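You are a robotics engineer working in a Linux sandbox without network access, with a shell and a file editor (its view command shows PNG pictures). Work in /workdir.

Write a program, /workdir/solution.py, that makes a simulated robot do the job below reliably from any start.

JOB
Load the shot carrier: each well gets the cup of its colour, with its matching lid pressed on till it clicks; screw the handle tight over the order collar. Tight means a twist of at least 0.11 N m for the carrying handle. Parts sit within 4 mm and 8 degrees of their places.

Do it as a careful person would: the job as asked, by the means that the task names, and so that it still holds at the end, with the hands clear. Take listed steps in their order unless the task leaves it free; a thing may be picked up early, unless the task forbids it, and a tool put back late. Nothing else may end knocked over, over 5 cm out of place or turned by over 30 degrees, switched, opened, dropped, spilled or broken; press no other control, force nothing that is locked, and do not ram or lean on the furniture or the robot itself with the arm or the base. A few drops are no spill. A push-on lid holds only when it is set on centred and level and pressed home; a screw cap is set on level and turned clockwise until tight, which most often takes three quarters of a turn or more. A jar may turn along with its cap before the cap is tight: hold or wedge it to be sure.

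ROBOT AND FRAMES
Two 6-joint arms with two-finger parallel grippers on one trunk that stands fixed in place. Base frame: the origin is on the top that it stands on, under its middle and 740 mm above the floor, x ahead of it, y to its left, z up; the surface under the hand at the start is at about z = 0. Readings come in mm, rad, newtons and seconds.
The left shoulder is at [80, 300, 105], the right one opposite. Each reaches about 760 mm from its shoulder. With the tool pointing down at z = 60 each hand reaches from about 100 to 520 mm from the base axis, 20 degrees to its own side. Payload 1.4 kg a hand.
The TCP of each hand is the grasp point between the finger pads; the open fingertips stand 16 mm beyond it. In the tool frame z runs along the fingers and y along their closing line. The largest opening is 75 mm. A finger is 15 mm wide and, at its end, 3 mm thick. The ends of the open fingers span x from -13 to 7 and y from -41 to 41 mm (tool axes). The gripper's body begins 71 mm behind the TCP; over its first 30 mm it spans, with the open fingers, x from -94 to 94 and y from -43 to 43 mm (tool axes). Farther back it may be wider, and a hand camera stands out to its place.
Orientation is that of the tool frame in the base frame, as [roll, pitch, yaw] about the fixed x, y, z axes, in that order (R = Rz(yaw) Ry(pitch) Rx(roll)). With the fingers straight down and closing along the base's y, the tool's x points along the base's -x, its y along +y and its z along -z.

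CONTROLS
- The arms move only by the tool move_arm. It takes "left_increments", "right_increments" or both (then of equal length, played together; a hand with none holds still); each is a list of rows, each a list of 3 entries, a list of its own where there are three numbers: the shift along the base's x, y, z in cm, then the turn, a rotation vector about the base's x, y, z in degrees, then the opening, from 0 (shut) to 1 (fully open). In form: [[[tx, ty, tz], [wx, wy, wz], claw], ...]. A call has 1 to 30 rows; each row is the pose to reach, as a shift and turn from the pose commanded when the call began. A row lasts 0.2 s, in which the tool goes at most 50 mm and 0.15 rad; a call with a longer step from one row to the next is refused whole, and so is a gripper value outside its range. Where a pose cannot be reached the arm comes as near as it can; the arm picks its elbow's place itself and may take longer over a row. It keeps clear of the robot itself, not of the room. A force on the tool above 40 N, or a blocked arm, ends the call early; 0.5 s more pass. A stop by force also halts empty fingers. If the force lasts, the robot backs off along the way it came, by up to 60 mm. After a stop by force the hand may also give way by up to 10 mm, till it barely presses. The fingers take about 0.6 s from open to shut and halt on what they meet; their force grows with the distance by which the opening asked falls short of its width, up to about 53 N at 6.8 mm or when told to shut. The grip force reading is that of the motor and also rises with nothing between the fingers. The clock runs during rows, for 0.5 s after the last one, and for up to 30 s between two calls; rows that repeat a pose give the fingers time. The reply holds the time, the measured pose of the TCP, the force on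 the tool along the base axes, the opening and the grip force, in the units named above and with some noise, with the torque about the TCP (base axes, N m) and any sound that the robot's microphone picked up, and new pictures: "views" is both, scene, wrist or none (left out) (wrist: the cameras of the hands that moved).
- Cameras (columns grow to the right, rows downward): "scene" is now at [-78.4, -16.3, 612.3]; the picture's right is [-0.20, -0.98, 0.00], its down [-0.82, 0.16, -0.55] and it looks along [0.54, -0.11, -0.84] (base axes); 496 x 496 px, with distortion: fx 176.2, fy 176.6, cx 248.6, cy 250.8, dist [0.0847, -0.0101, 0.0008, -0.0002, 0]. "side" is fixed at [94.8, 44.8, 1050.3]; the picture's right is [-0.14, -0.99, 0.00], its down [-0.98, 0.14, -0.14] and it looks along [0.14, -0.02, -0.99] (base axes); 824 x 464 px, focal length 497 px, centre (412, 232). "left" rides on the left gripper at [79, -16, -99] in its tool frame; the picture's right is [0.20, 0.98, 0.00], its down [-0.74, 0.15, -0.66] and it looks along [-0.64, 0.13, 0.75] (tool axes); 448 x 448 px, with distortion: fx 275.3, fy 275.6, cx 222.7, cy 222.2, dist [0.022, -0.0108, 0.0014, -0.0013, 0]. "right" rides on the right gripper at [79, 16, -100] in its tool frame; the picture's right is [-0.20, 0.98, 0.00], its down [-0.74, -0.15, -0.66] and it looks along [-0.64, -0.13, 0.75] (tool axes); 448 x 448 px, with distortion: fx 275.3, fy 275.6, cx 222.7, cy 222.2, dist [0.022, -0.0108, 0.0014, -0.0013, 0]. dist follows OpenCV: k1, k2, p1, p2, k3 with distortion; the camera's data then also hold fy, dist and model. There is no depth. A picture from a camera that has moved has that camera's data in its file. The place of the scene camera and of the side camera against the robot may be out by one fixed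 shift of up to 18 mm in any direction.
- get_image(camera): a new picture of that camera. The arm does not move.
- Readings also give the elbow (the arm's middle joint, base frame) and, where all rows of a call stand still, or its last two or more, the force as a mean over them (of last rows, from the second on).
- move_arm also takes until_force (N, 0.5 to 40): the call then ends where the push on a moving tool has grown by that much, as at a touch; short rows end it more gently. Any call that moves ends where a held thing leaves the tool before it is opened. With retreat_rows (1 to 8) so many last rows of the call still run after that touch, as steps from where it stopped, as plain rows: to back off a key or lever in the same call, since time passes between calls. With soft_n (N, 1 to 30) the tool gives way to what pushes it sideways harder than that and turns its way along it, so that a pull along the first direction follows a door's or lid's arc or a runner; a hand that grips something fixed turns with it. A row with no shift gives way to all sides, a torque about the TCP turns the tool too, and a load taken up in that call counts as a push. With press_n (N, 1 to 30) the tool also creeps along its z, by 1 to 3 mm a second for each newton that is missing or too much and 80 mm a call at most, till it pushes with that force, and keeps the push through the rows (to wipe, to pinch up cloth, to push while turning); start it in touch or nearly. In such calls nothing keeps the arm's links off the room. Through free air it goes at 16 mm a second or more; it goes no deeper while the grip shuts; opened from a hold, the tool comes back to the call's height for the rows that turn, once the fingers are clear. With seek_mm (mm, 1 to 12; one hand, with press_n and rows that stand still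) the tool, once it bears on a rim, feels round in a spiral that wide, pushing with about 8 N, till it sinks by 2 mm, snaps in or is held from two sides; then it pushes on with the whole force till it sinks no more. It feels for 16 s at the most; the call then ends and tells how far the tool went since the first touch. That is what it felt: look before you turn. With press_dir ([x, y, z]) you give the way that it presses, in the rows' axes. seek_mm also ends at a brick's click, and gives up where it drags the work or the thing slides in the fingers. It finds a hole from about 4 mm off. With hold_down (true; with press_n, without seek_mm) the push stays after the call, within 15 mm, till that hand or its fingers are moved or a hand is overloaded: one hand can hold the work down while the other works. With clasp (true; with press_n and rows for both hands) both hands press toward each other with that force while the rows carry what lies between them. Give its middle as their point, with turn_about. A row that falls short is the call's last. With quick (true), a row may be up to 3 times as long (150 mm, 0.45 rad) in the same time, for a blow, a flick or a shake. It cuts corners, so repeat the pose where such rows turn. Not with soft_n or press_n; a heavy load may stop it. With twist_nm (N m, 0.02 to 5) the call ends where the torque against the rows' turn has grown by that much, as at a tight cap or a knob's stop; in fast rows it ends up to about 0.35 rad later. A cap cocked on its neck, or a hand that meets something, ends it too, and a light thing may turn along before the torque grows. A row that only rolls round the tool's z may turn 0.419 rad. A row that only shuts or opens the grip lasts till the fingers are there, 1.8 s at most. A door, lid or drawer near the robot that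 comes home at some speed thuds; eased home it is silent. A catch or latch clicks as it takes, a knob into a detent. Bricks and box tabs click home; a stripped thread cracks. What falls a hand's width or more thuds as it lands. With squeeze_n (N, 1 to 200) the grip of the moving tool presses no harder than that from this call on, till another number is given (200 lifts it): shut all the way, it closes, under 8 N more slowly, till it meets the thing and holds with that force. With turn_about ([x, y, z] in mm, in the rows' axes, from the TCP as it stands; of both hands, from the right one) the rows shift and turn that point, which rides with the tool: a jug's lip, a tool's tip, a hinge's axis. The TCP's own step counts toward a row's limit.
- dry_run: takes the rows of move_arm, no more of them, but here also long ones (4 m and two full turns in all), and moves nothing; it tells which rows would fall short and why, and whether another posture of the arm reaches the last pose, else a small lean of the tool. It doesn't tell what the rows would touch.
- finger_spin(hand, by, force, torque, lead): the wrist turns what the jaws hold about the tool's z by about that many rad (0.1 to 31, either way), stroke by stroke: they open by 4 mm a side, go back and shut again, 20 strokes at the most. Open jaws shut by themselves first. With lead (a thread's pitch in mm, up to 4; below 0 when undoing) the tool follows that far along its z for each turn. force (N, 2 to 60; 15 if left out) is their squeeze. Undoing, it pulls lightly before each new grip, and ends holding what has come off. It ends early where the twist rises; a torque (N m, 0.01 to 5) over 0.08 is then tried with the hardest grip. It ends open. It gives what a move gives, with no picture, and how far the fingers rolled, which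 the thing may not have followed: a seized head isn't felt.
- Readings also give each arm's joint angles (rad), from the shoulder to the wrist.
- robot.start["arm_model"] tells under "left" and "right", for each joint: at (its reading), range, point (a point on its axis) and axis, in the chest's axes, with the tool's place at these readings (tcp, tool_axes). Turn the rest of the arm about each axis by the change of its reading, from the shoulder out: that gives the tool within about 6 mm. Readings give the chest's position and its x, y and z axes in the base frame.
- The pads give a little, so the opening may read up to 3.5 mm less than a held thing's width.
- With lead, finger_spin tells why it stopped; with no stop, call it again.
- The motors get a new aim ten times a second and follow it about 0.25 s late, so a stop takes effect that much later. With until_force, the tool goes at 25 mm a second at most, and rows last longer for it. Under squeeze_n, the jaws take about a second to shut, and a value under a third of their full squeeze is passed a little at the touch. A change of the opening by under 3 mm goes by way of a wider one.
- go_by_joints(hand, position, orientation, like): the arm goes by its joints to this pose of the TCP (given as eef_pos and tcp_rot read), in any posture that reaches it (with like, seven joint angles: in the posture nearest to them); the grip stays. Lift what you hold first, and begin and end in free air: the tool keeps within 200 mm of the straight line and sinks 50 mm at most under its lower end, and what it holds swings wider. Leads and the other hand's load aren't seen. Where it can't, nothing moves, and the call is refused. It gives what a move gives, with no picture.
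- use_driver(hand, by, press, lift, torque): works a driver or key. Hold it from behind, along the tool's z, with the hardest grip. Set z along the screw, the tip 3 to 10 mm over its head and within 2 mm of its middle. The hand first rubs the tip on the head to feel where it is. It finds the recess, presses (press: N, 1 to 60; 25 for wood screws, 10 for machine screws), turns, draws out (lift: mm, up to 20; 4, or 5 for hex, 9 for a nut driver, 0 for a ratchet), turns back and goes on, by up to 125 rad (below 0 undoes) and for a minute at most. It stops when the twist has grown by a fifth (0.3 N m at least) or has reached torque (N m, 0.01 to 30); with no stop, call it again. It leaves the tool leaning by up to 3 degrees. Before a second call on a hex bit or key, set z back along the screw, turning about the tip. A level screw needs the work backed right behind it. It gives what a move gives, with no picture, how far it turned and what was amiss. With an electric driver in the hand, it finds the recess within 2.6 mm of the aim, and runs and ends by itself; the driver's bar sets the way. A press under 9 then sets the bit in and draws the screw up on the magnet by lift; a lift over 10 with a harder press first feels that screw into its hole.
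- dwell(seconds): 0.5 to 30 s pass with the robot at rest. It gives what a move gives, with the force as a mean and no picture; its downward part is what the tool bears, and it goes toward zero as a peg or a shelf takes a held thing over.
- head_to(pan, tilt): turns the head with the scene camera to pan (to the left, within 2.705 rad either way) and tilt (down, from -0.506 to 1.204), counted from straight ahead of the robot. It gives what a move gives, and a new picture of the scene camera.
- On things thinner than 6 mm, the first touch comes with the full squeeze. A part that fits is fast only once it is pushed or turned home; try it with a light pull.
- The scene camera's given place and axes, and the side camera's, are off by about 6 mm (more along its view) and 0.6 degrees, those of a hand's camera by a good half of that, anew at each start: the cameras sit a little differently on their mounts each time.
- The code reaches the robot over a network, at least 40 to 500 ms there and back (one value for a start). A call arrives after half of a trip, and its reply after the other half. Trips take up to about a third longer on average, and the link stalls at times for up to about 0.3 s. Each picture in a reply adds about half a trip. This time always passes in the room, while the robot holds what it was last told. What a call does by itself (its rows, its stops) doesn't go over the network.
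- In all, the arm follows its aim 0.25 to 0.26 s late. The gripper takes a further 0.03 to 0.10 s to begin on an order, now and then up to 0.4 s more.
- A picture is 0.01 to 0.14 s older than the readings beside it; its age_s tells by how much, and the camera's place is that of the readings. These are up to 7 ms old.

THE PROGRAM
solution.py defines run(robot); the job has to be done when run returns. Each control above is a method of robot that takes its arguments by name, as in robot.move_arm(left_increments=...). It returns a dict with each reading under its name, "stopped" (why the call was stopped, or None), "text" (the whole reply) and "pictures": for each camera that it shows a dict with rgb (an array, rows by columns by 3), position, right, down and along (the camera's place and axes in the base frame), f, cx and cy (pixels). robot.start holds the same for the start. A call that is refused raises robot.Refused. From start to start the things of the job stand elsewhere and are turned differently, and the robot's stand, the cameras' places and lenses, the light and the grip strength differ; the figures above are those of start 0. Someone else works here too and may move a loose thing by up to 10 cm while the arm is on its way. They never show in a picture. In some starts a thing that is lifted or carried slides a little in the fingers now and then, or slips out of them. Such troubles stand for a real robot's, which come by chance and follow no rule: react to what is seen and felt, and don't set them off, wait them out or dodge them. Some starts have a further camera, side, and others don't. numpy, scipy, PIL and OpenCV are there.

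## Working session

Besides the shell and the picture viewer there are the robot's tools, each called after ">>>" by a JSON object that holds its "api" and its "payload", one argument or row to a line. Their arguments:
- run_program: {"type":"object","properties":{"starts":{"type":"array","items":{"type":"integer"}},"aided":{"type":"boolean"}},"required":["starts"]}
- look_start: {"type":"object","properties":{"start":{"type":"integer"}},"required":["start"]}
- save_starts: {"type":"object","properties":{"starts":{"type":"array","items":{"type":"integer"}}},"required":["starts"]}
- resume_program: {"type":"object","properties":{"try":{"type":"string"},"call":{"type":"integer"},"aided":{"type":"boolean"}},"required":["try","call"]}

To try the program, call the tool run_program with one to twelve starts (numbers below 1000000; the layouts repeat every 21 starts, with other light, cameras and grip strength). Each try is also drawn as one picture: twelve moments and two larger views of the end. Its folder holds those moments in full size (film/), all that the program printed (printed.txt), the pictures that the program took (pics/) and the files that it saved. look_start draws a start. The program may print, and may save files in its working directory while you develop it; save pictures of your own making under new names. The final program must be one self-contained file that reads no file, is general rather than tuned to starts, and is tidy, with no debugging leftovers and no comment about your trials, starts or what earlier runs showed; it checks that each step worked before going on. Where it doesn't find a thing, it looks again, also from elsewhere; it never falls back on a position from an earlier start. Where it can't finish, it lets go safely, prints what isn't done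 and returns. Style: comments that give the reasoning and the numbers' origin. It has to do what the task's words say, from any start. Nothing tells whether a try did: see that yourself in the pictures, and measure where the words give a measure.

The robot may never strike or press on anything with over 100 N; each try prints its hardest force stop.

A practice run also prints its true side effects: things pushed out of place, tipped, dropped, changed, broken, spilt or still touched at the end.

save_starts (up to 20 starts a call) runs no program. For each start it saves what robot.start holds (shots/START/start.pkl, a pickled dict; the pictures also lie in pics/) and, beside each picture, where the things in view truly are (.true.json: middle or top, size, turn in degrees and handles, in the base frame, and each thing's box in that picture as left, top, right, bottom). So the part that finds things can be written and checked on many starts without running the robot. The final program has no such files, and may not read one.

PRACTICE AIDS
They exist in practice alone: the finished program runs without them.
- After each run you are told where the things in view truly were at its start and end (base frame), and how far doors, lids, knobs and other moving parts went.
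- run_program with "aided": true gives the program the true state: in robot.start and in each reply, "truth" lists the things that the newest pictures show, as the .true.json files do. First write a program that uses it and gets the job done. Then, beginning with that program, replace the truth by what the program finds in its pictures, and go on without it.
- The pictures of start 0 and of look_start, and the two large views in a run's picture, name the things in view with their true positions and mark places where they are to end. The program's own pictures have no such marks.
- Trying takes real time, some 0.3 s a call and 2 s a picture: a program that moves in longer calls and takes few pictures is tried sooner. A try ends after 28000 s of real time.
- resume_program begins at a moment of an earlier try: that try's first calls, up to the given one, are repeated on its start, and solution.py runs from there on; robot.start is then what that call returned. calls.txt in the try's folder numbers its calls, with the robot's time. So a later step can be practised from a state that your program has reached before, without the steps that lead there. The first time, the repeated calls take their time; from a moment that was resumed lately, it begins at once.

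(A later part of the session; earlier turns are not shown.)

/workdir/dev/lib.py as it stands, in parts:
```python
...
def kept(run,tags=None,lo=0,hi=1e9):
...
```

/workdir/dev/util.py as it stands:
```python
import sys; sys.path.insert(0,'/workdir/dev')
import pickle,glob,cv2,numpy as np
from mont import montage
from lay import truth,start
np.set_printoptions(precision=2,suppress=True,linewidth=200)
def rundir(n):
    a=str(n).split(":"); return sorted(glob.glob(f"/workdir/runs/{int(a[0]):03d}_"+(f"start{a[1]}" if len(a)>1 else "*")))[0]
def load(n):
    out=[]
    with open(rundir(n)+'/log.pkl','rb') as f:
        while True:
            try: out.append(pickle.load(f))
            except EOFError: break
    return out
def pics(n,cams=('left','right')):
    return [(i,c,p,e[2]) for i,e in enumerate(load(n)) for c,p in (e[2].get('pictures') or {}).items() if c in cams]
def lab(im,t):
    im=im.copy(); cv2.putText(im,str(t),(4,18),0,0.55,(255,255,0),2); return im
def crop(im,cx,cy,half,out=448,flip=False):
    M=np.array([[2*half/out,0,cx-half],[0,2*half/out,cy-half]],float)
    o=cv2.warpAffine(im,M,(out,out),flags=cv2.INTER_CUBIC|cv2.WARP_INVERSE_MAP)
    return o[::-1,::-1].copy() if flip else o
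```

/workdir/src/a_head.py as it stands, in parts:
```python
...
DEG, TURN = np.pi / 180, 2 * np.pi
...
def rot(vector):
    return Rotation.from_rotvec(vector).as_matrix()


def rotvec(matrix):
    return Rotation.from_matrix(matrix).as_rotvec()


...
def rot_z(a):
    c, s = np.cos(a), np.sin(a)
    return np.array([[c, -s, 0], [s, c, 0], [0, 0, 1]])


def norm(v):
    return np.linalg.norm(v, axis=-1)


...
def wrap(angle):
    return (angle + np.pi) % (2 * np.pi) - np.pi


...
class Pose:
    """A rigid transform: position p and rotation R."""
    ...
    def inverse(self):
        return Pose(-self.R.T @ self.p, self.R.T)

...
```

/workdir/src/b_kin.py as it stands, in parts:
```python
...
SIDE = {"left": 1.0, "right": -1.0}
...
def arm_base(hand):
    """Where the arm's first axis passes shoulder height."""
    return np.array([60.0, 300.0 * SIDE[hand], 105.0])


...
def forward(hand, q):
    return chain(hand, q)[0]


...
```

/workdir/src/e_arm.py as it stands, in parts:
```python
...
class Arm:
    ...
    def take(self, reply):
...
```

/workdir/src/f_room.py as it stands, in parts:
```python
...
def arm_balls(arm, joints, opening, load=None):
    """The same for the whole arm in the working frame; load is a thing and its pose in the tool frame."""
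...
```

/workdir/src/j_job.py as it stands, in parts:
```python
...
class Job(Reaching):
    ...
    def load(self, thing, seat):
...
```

View /workdir/out/m.png

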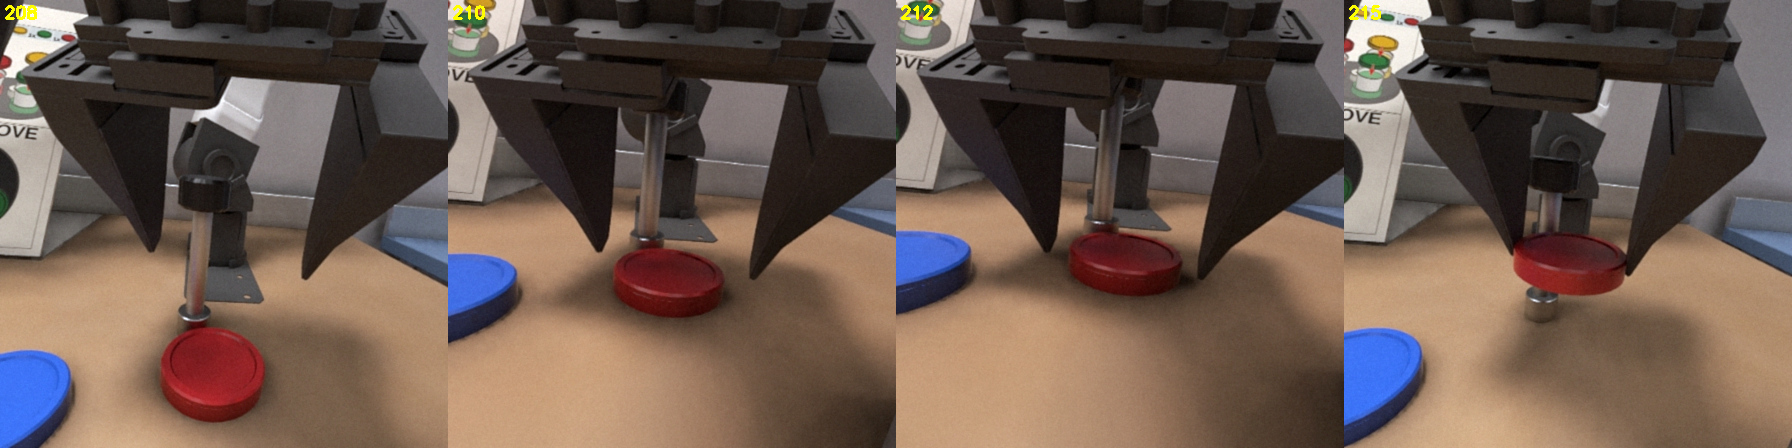

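```bash
cd /workdir/dev; cat > t37.py <<'E'
from lib import *
import os,re
def jac(h,q):
    P=forward(h,q); J=[]
    for e in np.eye(6):
        Q=forward(h,q+1e-5*e); J.append(np.r_[(Q.p-P.p)/1000,rotvec(Q.R@P.R.T)]/1e-5)
    return np.array(J).T
rows=[]
for run in ['25:%d'%s for s in (22,30,32,21,23,27,35,40,41,26,33,45)]+['18:%d'%s for s in (4,7,10,13,15,16,17,18)]:
    L=load(run); txt=open(rundir(run)+'/out.txt').read().splitlines()
    cmd={}; cmds=[]
    for n,kw,r,_ in L:
        for h in SIDE:
            rd=Pose(r[h+'_eef_pos'],Rotation.from_euler('xyz',r[h+'_tcp_rot']).as_matrix()) if h+'_eef_pos' in r else None
            if h not in cmd: cmd[h]=rd
            if h+'_increments' in kw:
                p,w,_=kw[h+'_increments'][-1]; cmd[h]=Pose(cmd[h].p+10*np.array(p),rot(np.array(w)*DEG)@cmd[h].R)
        cmds.append(dict(cmd))
    name=None; seq=[]
    for l in txt:
        m=re.match(r'\[(\d+) \d+s\] plan (\w+ \w+) \S+ (\w+) (\S+) \S+ \S+ (\S+)',l)
        if m: name,h,tilt=m[2],m[3],float(m[4]); seq=[]
        m=re.match(r'\[(\d+) \d+s\] lowered to (-\d+) \[(.*?)\]',l)
        if m and name and 'lid' in name: seq.append((int(m[1]),int(m[2]),np.array(m[3].split(),float)))
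        if ('let go' in l or 'FAILED' in l) and seq:
            i0=seq[0][0]-1
            def st(i):
                r=L[i][2]; rd=Pose(r[h+'_eef_pos'],Rotation.from_euler('xyz',r[h+'_tcp_rot']).as_matrix()); q=inverse(h,rd)
                return q,inverse(h,cmds[i][h])-q,jac(h,q).T@np.r_[r[h+'_force'],r[h+'_wrist_torque']]
            q0,d0,t0=st(i0)
            for i,_,_ in seq[1:6]:
                q,d,t=st(i); rows.append(np.r_[d-d0,t-t0])
            i,dep,mv=seq[min(len(seq)-1,5)]
            print(run,name,h,'tilt',tilt,'r',int(norm((forward(h,q0).p-arm_base(h))[:2])),'depth',seq[-1][1],'moved',mv,'F',L[i][2][h+'_force']); seq=[]; name=None
R=np.array(rows); np.save('press.npy',R)
for j in range(6):
    k=-(R[:,j]@R[:,6+j])/(R[:,j]@R[:,j]); print(j,'k',round(k,1),'sd d',R[:,j].std().round(4),'res',(R[:,6+j]+k*R[:,j]).std().round(3))
E
python3 t37.py | cut -c1-130; ./o 25:26 | sed -n '/^\[42[0-9]/,$p' | cut -c1-150 | head -40
```

```text
25:22 red lid left tilt 35.0 r 501 depth -69 moved [ 4.9  0.  -0.6] F [-6.1, 4.2, 8.8]
25:30 red lid right tilt 15.0 r 363 depth -21 moved [ 2.3  0.9 -1.7] F [-0.5, -4.7, 7.7]
25:30 yellow lid right tilt 25.0 r 390 depth -21 moved [ 1.5  0.8 -1.2] F [-1.5, -4.0, 8.1]
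25:30 green lid right tilt 25.0 r 302 depth -21 moved [ 2.8 -0.3 -1.2] F [-0.6, -3.8, 11.0]
25:32 yellow lid right tilt 15.0 r 274 depth -15 moved [ 1.2  0.5 -0.8] F [-0.6, -2.0, 8.8]
25:32 red lid right tilt 15.0 r 321 depth -21 moved [ 1.5  0.  -1.3] F [-1.8, -1.1, 11.0]
25:32 green lid right tilt 25.0 r 357 depth -21 moved [ 1.9 -0.4 -1.1] F [-2.7, -2.2, 9.2]
25:21 yellow lid right tilt 15.0 r 438 depth -33 moved [ 3.   1.  -1.8] F [-9.6, -4.9, 7.4]
25:21 green lid right tilt 15.0 r 359 depth -27 moved [ 2.9  1.2 -1.1] F [-3.2, -2.3, 12.0]
25:21 red lid right tilt 30.0 r 374 depth -27 moved [ 2.9 -0.3 -0.4] F [-6.1, -2.9, 11.6]
25:23 yellow lid right tilt 15.0 r 459 depth -33 moved [ 2.5  0.5 -2.5] F [-1.1, -1.1, 8.7]
25:23 red lid right tilt 10.0 r 408 depth -27 moved [ 1.3  0.8 -1.6] F [-2.5, -1.5, 9.2]
25:23 green lid right tilt 15.0 r 373 depth -21 moved [ 1.7 -0.2 -1.3] F [-1.9, -0.5, 7.4]
25:27 red lid right tilt 15.0 r 320 depth -21 moved [ 2.5 -0.  -2.2] F [0.0, -1.0, 11.6]
25:27 yellow lid right tilt 15.0 r 379 depth -27 moved [ 2.3  1.3 -2.1] F [-1.7, -1.6, 10.2]
25:27 green lid right tilt 15.0 r 405 depth -27 moved [ 2.9  0.2 -2.5] F [-1.4, -0.5, 9.6]
25:35 red lid right tilt 15.0 r 444 depth -33 moved [ 2.1  0.6 -2.9] F [-2.5, -2.4, 9.7]
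25:35 yellow lid right tilt 25.0 r 522 depth -45 moved [ 3.4  0.1 -2.4] F [-3.9, -2.8, 6.4]
25:35 green lid right tilt 25.0 r 516 depth -39 moved [ 3.   0.6 -2.1] F [-8.6, -5.8, 6.5]
25:40 green lid right tilt 15.0 r 391 depth -27 moved [ 1.6  0.1 -1.4] F [-3.4, -2.0, 9.5]
25:40 yellow lid right tilt 15.0 r 462 depth -33 moved [ 2.7  0.2 -2.4] F [-1.4, 0.0, 10.7]
25:40 red lid left tilt 15.0 r 450 depth -33 moved [ 2.6 -0.6 -2.4] F [-2.7, 2.3, 9.1]
25:41 red lid right tilt 15.0 r 412 depth -33 moved [ 3.8  0.7 -2.7] F [-0.8, -0.6, 11.4]
25:41 yellow lid right tilt 15.0 r 328 depth -21 moved [ 2.5  0.4 -1.4] F [-1.5, -0.7, 9.0]
25:41 green lid right tilt 15.0 r 370 depth -21 moved [ 2.1  0.8 -0.5] F [-1.2, -3.0, 8.3]
25:26 yellow lid right tilt 15.0 r 378 depth -21 moved [ 1.6  0.5 -2.9] F [-4.5, -2.6, 6.8]
25:26 red lid right tilt 15.0 r 446 depth -33 moved [ 3.6 -0.2 -2.8] F [-1.8, -1.7, 10.0]
25:26 green lid left tilt 20.0 r 486 depth -39 moved [ 3.  -0.5 -0.7] F [-3.2, 3.9, 8.4]
25:33 red lid left tilt 20.0 r 489 depth -39 moved [ 3.5 -0.4 -2.1] F [-2.3, 4.3, 8.2]
25:33 green lid right tilt 15.0 r 319 depth -21 moved [ 1.7  0.3 -2.4] F [-1.5, -1.5, 10.4]
25:33 yellow lid right tilt 15.0 r 306 depth -21 moved [ 1.  -0.  -1.7] F [-3.4, -2.0, 11.9]
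25:45 yellow lid left tilt 15.0 r 436 depth -27 moved [ 1.8 -0.2 -2.5] F [0.4, 0.0, 9.8]
25:45 red lid right tilt 15.0 r 366 depth -21 moved [ 1.   1.3 -0.4] F [-1.1, -2.7, 8.5]
25:45 green lid right tilt 15.0 r 296 depth -21 moved [ 2.2  0.9 -1.3] F [-1.7, -2.0, 10.6]
18:4 red lid right tilt 15.0 r 395 depth -27 moved [ 1.3  0.5 -0.9] F [-0.5, -1.6, 10.7]
18:4 green lid right tilt 35.0 r 464 depth -33 moved [ 2.1  0.7 -1.1] F [-3.8, -2.4, 11.8]
18:4 yellow lid right tilt 20.0 r 473 depth -33 moved [ 2.6  1.4 -1.9] F [-2.6, -1.3, 8.8]
18:7 green lid left tilt 15.0 r 288 depth -21 moved [ 2.5 -0.2 -2.7] F [-2.2, 2.2, 11.1]
18:7 yellow lid right tilt 25.0 r 527 depth -33 moved [ 1.6  0.7 -1.9] F [-2.3, -5.2, 7.6]
18:7 red lid right tilt 15.0 r 443 depth -27 moved [ 1.3  1.1 -1.8] F [-2.0, -4.4, 8.4]
18:10 green lid right tilt 15.0 r 372 depth -27 moved [ 2.7  0.9 -2.7] F [-1.5, -1.3, 11.0]
18:10 yellow lid right tilt 15.0 r 457 depth -33 moved [ 1.6 -0.5 -2.6] F [-1.5, -2.5, 10.5]
18:10 red lid left tilt 15.0 r 395 depth -27 moved [ 1.3 -0.3 -1.7] F [-0.6, 1.6, 11.1]
18:13 red lid right tilt 25.0 r 498 depth -33 moved [ 2.6  0.7 -2.9] F [-4.0, -3.0, 9.5]
18:13 green lid right tilt 15.0 r 460 depth -33 moved [ 1.4 -0.2 -1.6] F [0.5, 1.7, 11.0]
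18:13 yellow lid right tilt 15.0 r 411 depth -27 moved [ 1.1  0.9 -1.5] F [0.3, 0.2, 10.8]
18:15 red lid right tilt 15.0 r 421 depth -33 moved [ 0.7 -0.3 -0.4] F [-2.9, -2.9, 6.7]
18:15 green lid right tilt 20.0 r 492 depth -45 moved [ 3.7  0.7 -2.3] F [0.4, -0.1, 9.5]
18:15 yellow lid left tilt 15.0 r 426 depth -27 moved [ 2.3 -0.7 -2.5] F [4.0, -2.2, 11.5]
18:16 red lid right tilt 15.0 r 439 depth -27 moved [ 2.1 -0.1 -2.4] F [-0.7, -0.1, 8.3]
18:16 green lid right tilt 15.0 r 475 depth -45 moved [ 4.  -0.  -1.6] F [-3.2, -2.0, 7.8]
18:16 yellow lid right tilt 15.0 r 391 depth -27 moved [ 2.2  0.4 -0.9] F [-2.0, -3.1, 9.7]
18:17 yellow lid right tilt 15.0 r 192 depth -15 moved [ 2.1  1.1 -1.7] F [-0.7, -3.0, 11.4]
18:17 red lid right tilt 15.0 r 270 depth -21 moved [ 2.6  0.3 -2.5] F [-2.9, -2.5, 12.1]
18:17 green lid right tilt 15.0 r 269 depth -15 moved [ 2.1  0.8 -1. ] F [-1.0, -1.7, 8.6]
18:18 red lid left tilt 15.0 r 380 depth -27 moved [ 2.9 -0.5 -3. ] F [-1.1, 1.0, 11.4]
18:18 green lid left tilt 15.0 r 363 depth -21 moved [ 2.2 -0.1 -2.6] F [-1.4, 0.5, 9.0]
18:18 yellow lid right tilt 35.0 r 576 depth -39 moved [ 1.7 -0.6 -2.4] F [-3.9, -7.2, 7.2]
0 k -36.4 sd d 0.0017 res 0.289
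1 k 75.9 sd d 0.0129 res 0.643
2 k 75.4 sd d 0.0088 res 1.115
3 k 8.5 sd d 0.0109 res 0.769
4 k 6.7 sd d 0.0032 res 0.119
5 k 3.3 sd d 0.0025 res 0.058
[420 924s] carrier 0.85 293 [-0.1 -0.2 -0.2] [-0.4 -0.1 0.1]
[420 924s] screw 1110 T 0.28 drag 0.47 lag 2.88 [-1.2, -0.1, 5.9] z36 t0 y80 c[410, -106, -176]
[424 935s] settle right [0.1 -0.8 -0.9] [-1. -2. 7. -4. 2. -1.]
[426 938s] carrier 0.80 316 [-2. 3.7 0.5] [0.1 0. -1.3]
[428 940s] carrier 0.87 303 [-0.6 1.3 -0.2] [0. 0.2 -0.5]
[428 940s] screw 1117 T 0.36 drag 0.74 lag 2.22 [0.4, -2.1, 6] z36 t0 y76 c[409, -104, -178]
[429 942s] ! move_arm {stopped: stopped in row 4 (right hand): the held thing left the tool; the commanded pose is now the measured one, stopped in ro
[429 942s] FAILED the right arm did not get there: stopped in row 4 (right hand): the held thing left the tool; the commanded pose is now the measured
[436 956s] carrier 0.88 638 [1.9 -2.1 -0.6] [0.3 -0. -0.2]
[436 956s] seated? handle 0.90 111 0.47 T[0 0 1] t0
[436 956s] plan handle 13.94 right 25.00 28.19 56.00 88.19
[439 965s] locate handle 0.85 123 [-0.8 1.2 -0.9] [425.2 -91.6 34.7] T[1 -1 1] t0
[440 968s] settle right [-0.7 1.1 -0.6] [2. -2. 6. -5. -3. 3.]
[441 969s] locate handle 0.79 114 [0.6 -0.8 -0.1] [425.8 -92.4 34.6] T[0 0 1] t0
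[442 973s] settle right [-0.9 0.1 -1. ] [1. 2. 1. 2. 0. 0.]
[443 974s] locate handle 0.75 114 [-0.9 -0.6 0.6] [424.9 -93. 35.2] T[1 0 1] t0
[443 974s] grasp miss [-0.33 -0.16 1.41]
[444 975s] gripped 30.70 53.30
[445 977s] carrier 0.82 322 [-1.3 1.2 0.3] [0.1 0.1 0.2]
[447 979s] carrier 0.85 309 [-0.4 -0. -0.2] [-0. 0.2 -0.2]
[447 979s] screw 1124 T 0.36 drag 0.18 lag 1.83 [1.7, -0.9, 6.7] z36 t0 y73 c[409, -104, -179]
[449 982s] carrier 0.85 304 [0.1 -0.3 0. ] [-0. 0.2 -1.4]
[449 982s] screw 1131 T 0.70 drag 1.50 lag 2.61 [9.2, -1.1, 9.2] z36 t0 y69 c[408, -104, -180]
[452 989s] let go handle T[-1 0 1] t0
[453 990s] carrier 0.82 389 [0.5 1. -0.7] [0.4 0.1 0.4]
[453 990s] seated? handle 0.79 103 0.35 T[0 0 1] t0
[453 990s] DONE
```

```bash
cd /workdir/dev; sed -i 's/rows.append(np.r_\[d-d0,t-t0\])/rows.append(np.r_[d-d0,t-t0,q,SIDE[h],L[i][2][h+"_force"],L[i][2][h+"_wrist_torque"],tilt,d0])/' t37.py; python3 t37.py > /dev/null; cat > t38.py <<'E'
from lib import *
def jac(h,q):
    P=forward(h,q); J=[]
    for e in np.eye(6):
        Q=forward(h,q+1e-5*e); J.append(np.r_[(Q.p-P.p)/1000,rotvec(Q.R@P.R.T)]/1e-5)
    return np.array(J).T
R=np.load('press.npy')
for K in ([80,80,80,10,10,10],[80,80,80,40,10,10]):
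  print(K)
  for r in R[list(range(5))+list(range(8,len(R),14))]:
    h='left' if r[18]>0 else 'right'; q=r[12:18]; B=rot_z(r[18]*q[0]); W=-np.linalg.solve(jac(h,q).T,np.array(K)*r[:6])
    print(int(r[25]),(1000*r[:6]).round().astype(int),'model',(B@W[:3]).round(1),(B@W[3:]).round(2),'read',(B@r[19:22]).round(1),(B@r[22:25]).round(2))
E
python3 t38.py
```

```text
[80, 80, 80, 10, 10, 10]
35 [ 2 15  6 -4  3  0] model [-1.6  0.3  2.5] [-0.08 -0.07 -0.04] read [ 0.8 -0.2  3.9] [0.03 0.1  0.02]
35 [  1  25  11 -11   0  -2] model [-2.3  0.1  4.3] [-0.04  0.03  0.01] read [-2.5 -0.6  2.1] [ 0.03 -0.1   0.01]
35 [  2  37  10 -12   6   2] model [-6.6  0.5  4.7] [-0.12 -0.85 -0.08] read [-5.1  0.6  5.7] [ 0.02 -0.03 -0.03]
35 [  1  44  19 -21   4   2] model [-4.   0.3  7.7] [-0.08  0.13 -0.06] read [-5.3 -0.5  7.9] [-0.02 -0.01 -0.03]
35 [  1  54  22 -21   0   2] model [-6.3  0.1  8.9] [-0.03 -0.2  -0.04] read [-7.4 -0.5  8.8] [ 0.02 -0.05 -0.03]
25 [ -1  14  18 -17   1  -2] model [3.  0.2 6.1] [ 0.    1.25 -0.02] read [-3.3 -1.1  2.3] [0.03 0.03 0.01]
15 [ 1 18  8 -7  0  0] model [-1.9 -0.3  2.6] [ 0.07 -0.38  0.02] read [-1.6  0.2  2.9] [ 0.02 -0.   -0.03]
15 [  0  25  12 -14   1  -2] model [-1.4  0.   4.4] [-0.01 -0.09 -0.01] read [-3.3  0.3  2.8] [ 0.03  0.06 -0.01]
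15 [-3 17 11 -7  1 -2] model [-0.8  0.6  3.9] [-0.1  -0.   -0.02] read [-2.5 -0.6  2.6] [0.07 0.   0.02]
25 [ 2 19 17 -8  3  2] model [ 4.  -0.4  5.9] [0.06 1.48 0.08] read [-0.6  0.2  3. ] [ 0.    0.08 -0.02]
15 [  1  24  11 -11   0  -3] model [-2.3 -0.1  3.6] [ 0.02 -0.39 -0.03] read [-6.4 -0.5  2.2] [ 0.05 -0.06  0.  ]
15 [  0  20  11 -11   1  -2] model [-1.8  0.1  4.4] [ 0.   -0.3  -0.01] read [-2.6 -0.   3.1] [ 0.05  0.02 -0.01]
20 [  3   8  24 -14   4   1] model [14.   0.5  9.2] [-0.09  3.94 -0.07] read [ 1.7 -0.8  3.9] [-0.03  0.1   0.  ]
15 [  2  32  23 -31   3   3] model [-2.7 -0.7  9.3] [0.12 0.01 0.04] read [-1.4  0.2  9.2] [-0.01  0.28 -0.03]
15 [ -4  39  22 -27  -3   0] model [-1.8  0.7  8.4] [-0.15 -0.03 -0.  ] read [-7.3 -0.5  7.2] [0.04 0.01 0.06]
15 [  3  37  34 -40   4   1] model [-1.2  1.  12.9] [-0.16  0.53 -0.03] read [-3.1  0.5 11.1] [-0.03  0.25  0.01]
15 [ 3 17  7 -6  0  0] model [-2.1 -0.5  2.4] [ 0.09 -0.39 -0.  ] read [6.5 1.  5.2] [ 0.01  0.16 -0.08]
15 [-2 15 12 -9 -2 -3] model [2.  0.4 4.2] [-0.11  0.67 -0.  ] read [ 6.  -0.8  5.5] [0.02 0.03 0.06]
20 [ 0 12 10 -5  3  1] model [2.1 0.  3.5] [0.04 0.73 0.  ] read [ 2.1 -1.1  3.1] [0.07 0.11 0.  ]
15 [-1 25 10 -6 -5 -1] model [-3.4  0.2  3. ] [-0.06 -0.71  0.02] read [ 4.  -0.3  6.4] [ 0.06  0.11 -0.01]
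15 [ -3  30  26 -29  -2  -8] model [-2.3  1.2 10.1] [-0.26  0.03 -0.09] read [-2.  -0.1  8.6] [0.03 0.25 0.02]
[80, 80, 80, 40, 10, 10]
35 [ 2 15  6 -4  3  0] model [-1.3  0.3  2.9] [-0.08  0.18 -0.04] read [ 0.8 -0.2  3.9] [0.03 0.1  0.02]
35 [  1  25  11 -11   0  -2] model [-1.6  0.1  5.5] [-0.04  0.64  0.01] read [-2.5 -0.6  2.1] [ 0.03 -0.1   0.01]
35 [  2  37  10 -12   6   2] model [-5.9  0.5  6.1] [-0.12 -0.2  -0.08] read [-5.1  0.6  5.7] [ 0.02 -0.03 -0.03]
35 [  1  44  19 -21   4   2] model [-2.8  0.3 10. ] [-0.08  1.28 -0.06] read [-5.3 -0.5  7.9] [-0.02 -0.01 -0.03]
35 [  1  54  22 -21   0   2] model [-4.9  0.1 11.2] [-0.03  0.97 -0.03] read [-7.4 -0.5  8.8] [ 0.02 -0.05 -0.03]
25 [ -1  14  18 -17   1  -2] model [3.5 0.2 8.1] [ 0.    2.   -0.03] read [-3.3 -1.1  2.3] [0.03 0.03 0.01]
15 [ 1 18  8 -7  0  0] model [-1.3 -0.3  3.5] [ 0.07 -0.01  0.  ] read [-1.6  0.2  2.9] [ 0.02 -0.   -0.03]
15 [  0  25  12 -14   1  -2] model [0.  0.  6.2] [-0.01  0.72  0.  ] read [-3.3  0.3  2.8] [ 0.03  0.06 -0.01]
15 [-3 17 11 -7  1 -2] model [-0.5  0.6  4.7] [-0.1   0.29 -0.01] read [-2.5 -0.6  2.6] [0.07 0.   0.02]
25 [ 2 19 17 -8  3  2] model [ 4.8 -0.4  6.8] [0.05 1.99 0.09] read [-0.6  0.2  3. ] [ 0.    0.08 -0.02]
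15 [  1  24  11 -11   0  -3] model [-1.2 -0.1  5. ] [ 0.02  0.26 -0.03] read [-6.4 -0.5  2.2] [ 0.05 -0.06  0.  ]
15 [  0  20  11 -11   1  -2] model [-1.6  0.1  5.8] [ 0.    0.12 -0.01] read [-2.6 -0.   3.1] [ 0.05  0.02 -0.01]
20 [  3   8  24 -14   4   1] model [15.5  0.5 11. ] [-0.09  4.82 -0.07] read [ 1.7 -0.8  3.9] [-0.03  0.1   0.  ]
15 [  2  32  23 -31   3   3] model [-2.7 -0.8 13. ] [0.11 1.08 0.07] read [-1.4  0.2  9.2] [-0.01  0.28 -0.03]
15 [ -4  39  22 -27  -3   0] model [-0.4  0.7 11.5] [-0.14  1.18  0.  ] read [-7.3 -0.5  7.2] [0.04 0.01 0.06]
15 [  3  37  34 -40   4   1] model [-1.4  1.  17.8] [-0.14  1.82 -0.04] read [-3.1  0.5 11.1] [-0.03  0.25  0.01]
15 [ 3 17  7 -6  0  0] model [-1.5 -0.5  3.2] [ 0.09 -0.04 -0.  ] read [6.5 1.  5.2] [ 0.01  0.16 -0.08]
15 [-2 15 12 -9 -2 -3] model [3.  0.3 5.3] [-0.12  1.18  0.02] read [ 6.  -0.8  5.5] [0.02 0.03 0.06]
20 [ 0 12 10 -5  3  1] model [2.7 0.  4.2] [ 0.04  1.06 -0.  ] read [ 2.1 -1.1  3.1] [0.07 0.11 0.  ]
15 [-1 25 10 -6 -5 -1] model [-2.7  0.3  3.9] [-0.05 -0.31 -0.  ] read [ 4.  -0.3  6.4] [ 0.06  0.11 -0.01]
15 [ -3  30  26 -29  -2  -8] model [-2.7  1.1 13.6] [-0.26  0.92 -0.06] read [-2.  -0.1  8.6] [0.03 0.25 0.02]
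```

```bash
cd /workdir/dev; cat > t39.py <<'E'
from lib import *
# carrier motion per call
for run in sys.argv[1:]:
    L=load(run); txt=open(rundir(run)+'/out.txt').read().splitlines(); last=None; print('==',run)
    for i,(n,kw,r,_) in enumerate(L):
        T={t['name']:t for t in r.get('truth') or []}; c=T.get('shot carrier')
        if not c: continue
        now=np.r_[c['centre'][:2],c['yaw']]
        if last is not None and (norm((now-last)[:2])>2.5 or abs(wrap((now-last)[2]*DEG))>2.5*DEG):
            print(i,now-last,c['tilt'],[l[:110] for l in txt if l.startswith(f'[{i} ') or l.startswith(f'[{i+1} ')][-1:])
        last=now
E
python3 t39.py 25:33 25:30 25:21 25:41; ./o 25:33 | grep -E "screw|plan handle" | cut -c1-120 | tail -70 | awk 'NR%3==0' 
```

```text
== 25:33
375 [ 2. -2.  1.] 0 []
== 25:30
== 25:21
== 25:41
415 [-3.  2. -4.] 0 ['[416 1007s] screw 1114 T 0.27 drag 4.06 lag 0.87 [-2.6, -2.1, 7.5] z36.0 t0 y-155.0 c[336.0, -48.0, 155.0]']
[276 730s] screw 48 T 0.07 drag -0.38 lag 0.11 [1.7, -2.1, 2.5] z40 t0 y38 c[325, -108, 178]
[282 741s] screw 120 T 0.05 drag 0.39 lag 0.28 [-1.3, -3.6, -1.2] z40 t0 y-34 c[324, -108, 177]
[294 767s] screw 177 T 0.08 drag 0.26 lag 0.03 [0.9, -2.9, 3.5] z39 t0 y-91 c[324, -108, 176]
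[300 778s] screw 249 T 0.07 drag -0.35 lag 0.59 [-3.2, -2.3, 0.6] z39 t0 y-162 c[324, -108, 177]
[312 805s] screw 317 T 0.01 drag -0.17 lag -0.57 [2.5, -2, 3.2] z39 t0 y130 c[324, -108, 177]
[318 816s] screw 389 T 0.05 drag -0.14 lag 0.66 [-3.6, -2, 1.9] z39 t0 y60 c[325, -108, 177]
[330 842s] screw 457 T 0.04 drag -1.06 lag -0.60 [0.6, -2.5, 2.6] z38 t0 y-9 c[326, -107, 179]
[336 853s] screw 529 T 0.01 drag -1.27 lag 0.58 [-2.4, -3.2, -0.3] z38 t0 y-79 c[327, -107, 180]
[348 879s] screw 597 T 0.09 drag -2.87 lag -0.79 [0.1, -3.1, 1.7] z38 t0 y-148 c[330, -106, -176]
[354 891s] screw 669 T 0.05 drag -1.52 lag 0.59 [-1.8, -2.5, 2] z38 t0 y141 c[331, -106, -175]
[366 917s] screw 737 T 0.03 drag -0.65 lag -0.48 [2.2, -1.5, 3.6] z37 t0 y72 c[332, -108, -173]
[372 928s] screw 809 T 0.03 drag -0.97 lag 0.69 [-2.8, -3.1, -0.1] z37 t0 y2 c[334, -107, -172]
[384 954s] screw 877 T 0.06 drag -0.94 lag -0.36 [-0.2, -2.6, 1] z37 t0 y-66 c[337, -110, -169]
[390 966s] screw 949 T 0.09 drag -0.43 lag 0.19 [-4, -2.9, 0.6] z37 t0 y-137 c[337, -110, -168]
[402 992s] screw 1017 T 0.05 drag -1.66 lag -0.52 [1.5, -2.8, 3.7] z36 t0 y155 c[338, -108, -166]
[408 1002s] screw 1055 T 0.07 drag -0.58 lag 0.31 [-3.5, -3.7, 6.7] z36 t0 y118 c[338, -108, -166]
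[414 1011s] screw 1076 T 0.12 drag 0.08 lag 1.20 [-3.6, -1.6, 6.8] z36 t0 y99 c[338, -108, -166]
[420 1020s] screw 1097 T 0.31 drag 0.10 lag 2.85 [-4.4, -1.5, 5.6] z36 t0 y84 c[338, -108, -166]
```

```bash
cd /workdir/dev; cat > t40.py <<'E'
from lib import *
job=kept('25:22',['load'])[-1].job; L=load('25:22')
for i in (207,211,237,238,243):
    for a in job.arms.values(): a.take(L[i][2]); a.error[:]=0
    l,r=job.arms.values(); A=arm_balls(l,l.joints,l.width); B=arm_balls(r,r.joints,75)
    D=cdist(A[:,:3],B[:,:3])-A[:,3:]-B[:,3]; a,b=np.unravel_index(D.argmin(),D.shape); print(i,D.min().round(),a-len(A),A[a].round(),b-len(B),B[b].round(), l.reading.p, r.reading.p,r.joints)
import re
for run in sorted(glob.glob('../runs/0[12]*/out.txt')):
    t=open(run).read()
    if 'would meet' in t: print(run,set(re.findall(r'would meet[^;]*',t)))
E
python3 t40.py
```

```text
207 82.0 -79 [ 127. -139.  196.   22.] -70 [ 152. -254.  249.   25.] [  86.5 -113.6   81.2] [ 263.6 -239.9  178.4] [ 0.3  -0.34  1.89  1.26  1.59  0.01]
211 89.0 -79 [ 130. -138.  133.   22.] -1 [  79. -294.  105.   55.] [  88.7 -111.7   18.9] [ 263.6 -240.   178.5] [ 0.3  -0.34  1.89  1.26  1.59  0.01]
237 20.0 -76 [ 200. -179.  189.   22.] -30 [ 240. -200.  206.    7.] [ 161.1 -173.    91.4] [ 263.4 -240.4  178.9] [ 0.3  -0.35  1.89  1.26  1.6   0.01]
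238 20.0 -76 [ 200. -179.  189.   22.] -30 [ 240. -200.  206.    7.] [ 161.1 -173.    91.4] [ 263.4 -240.4  178.9] [ 0.3  -0.35  1.89  1.26  1.6   0.01]
243 20.0 -76 [ 200. -179.  189.   22.] -30 [ 240. -200.  206.    7.] [ 161.  -172.9   91.2] [ 263.4 -240.4  178.9] [ 0.3  -0.35  1.89  1.26  1.6   0.01]
../runs/015_start8/out.txt {"would meet the robot's body"}
../runs/025_start22/out.txt {'would meet the other arm'}
```

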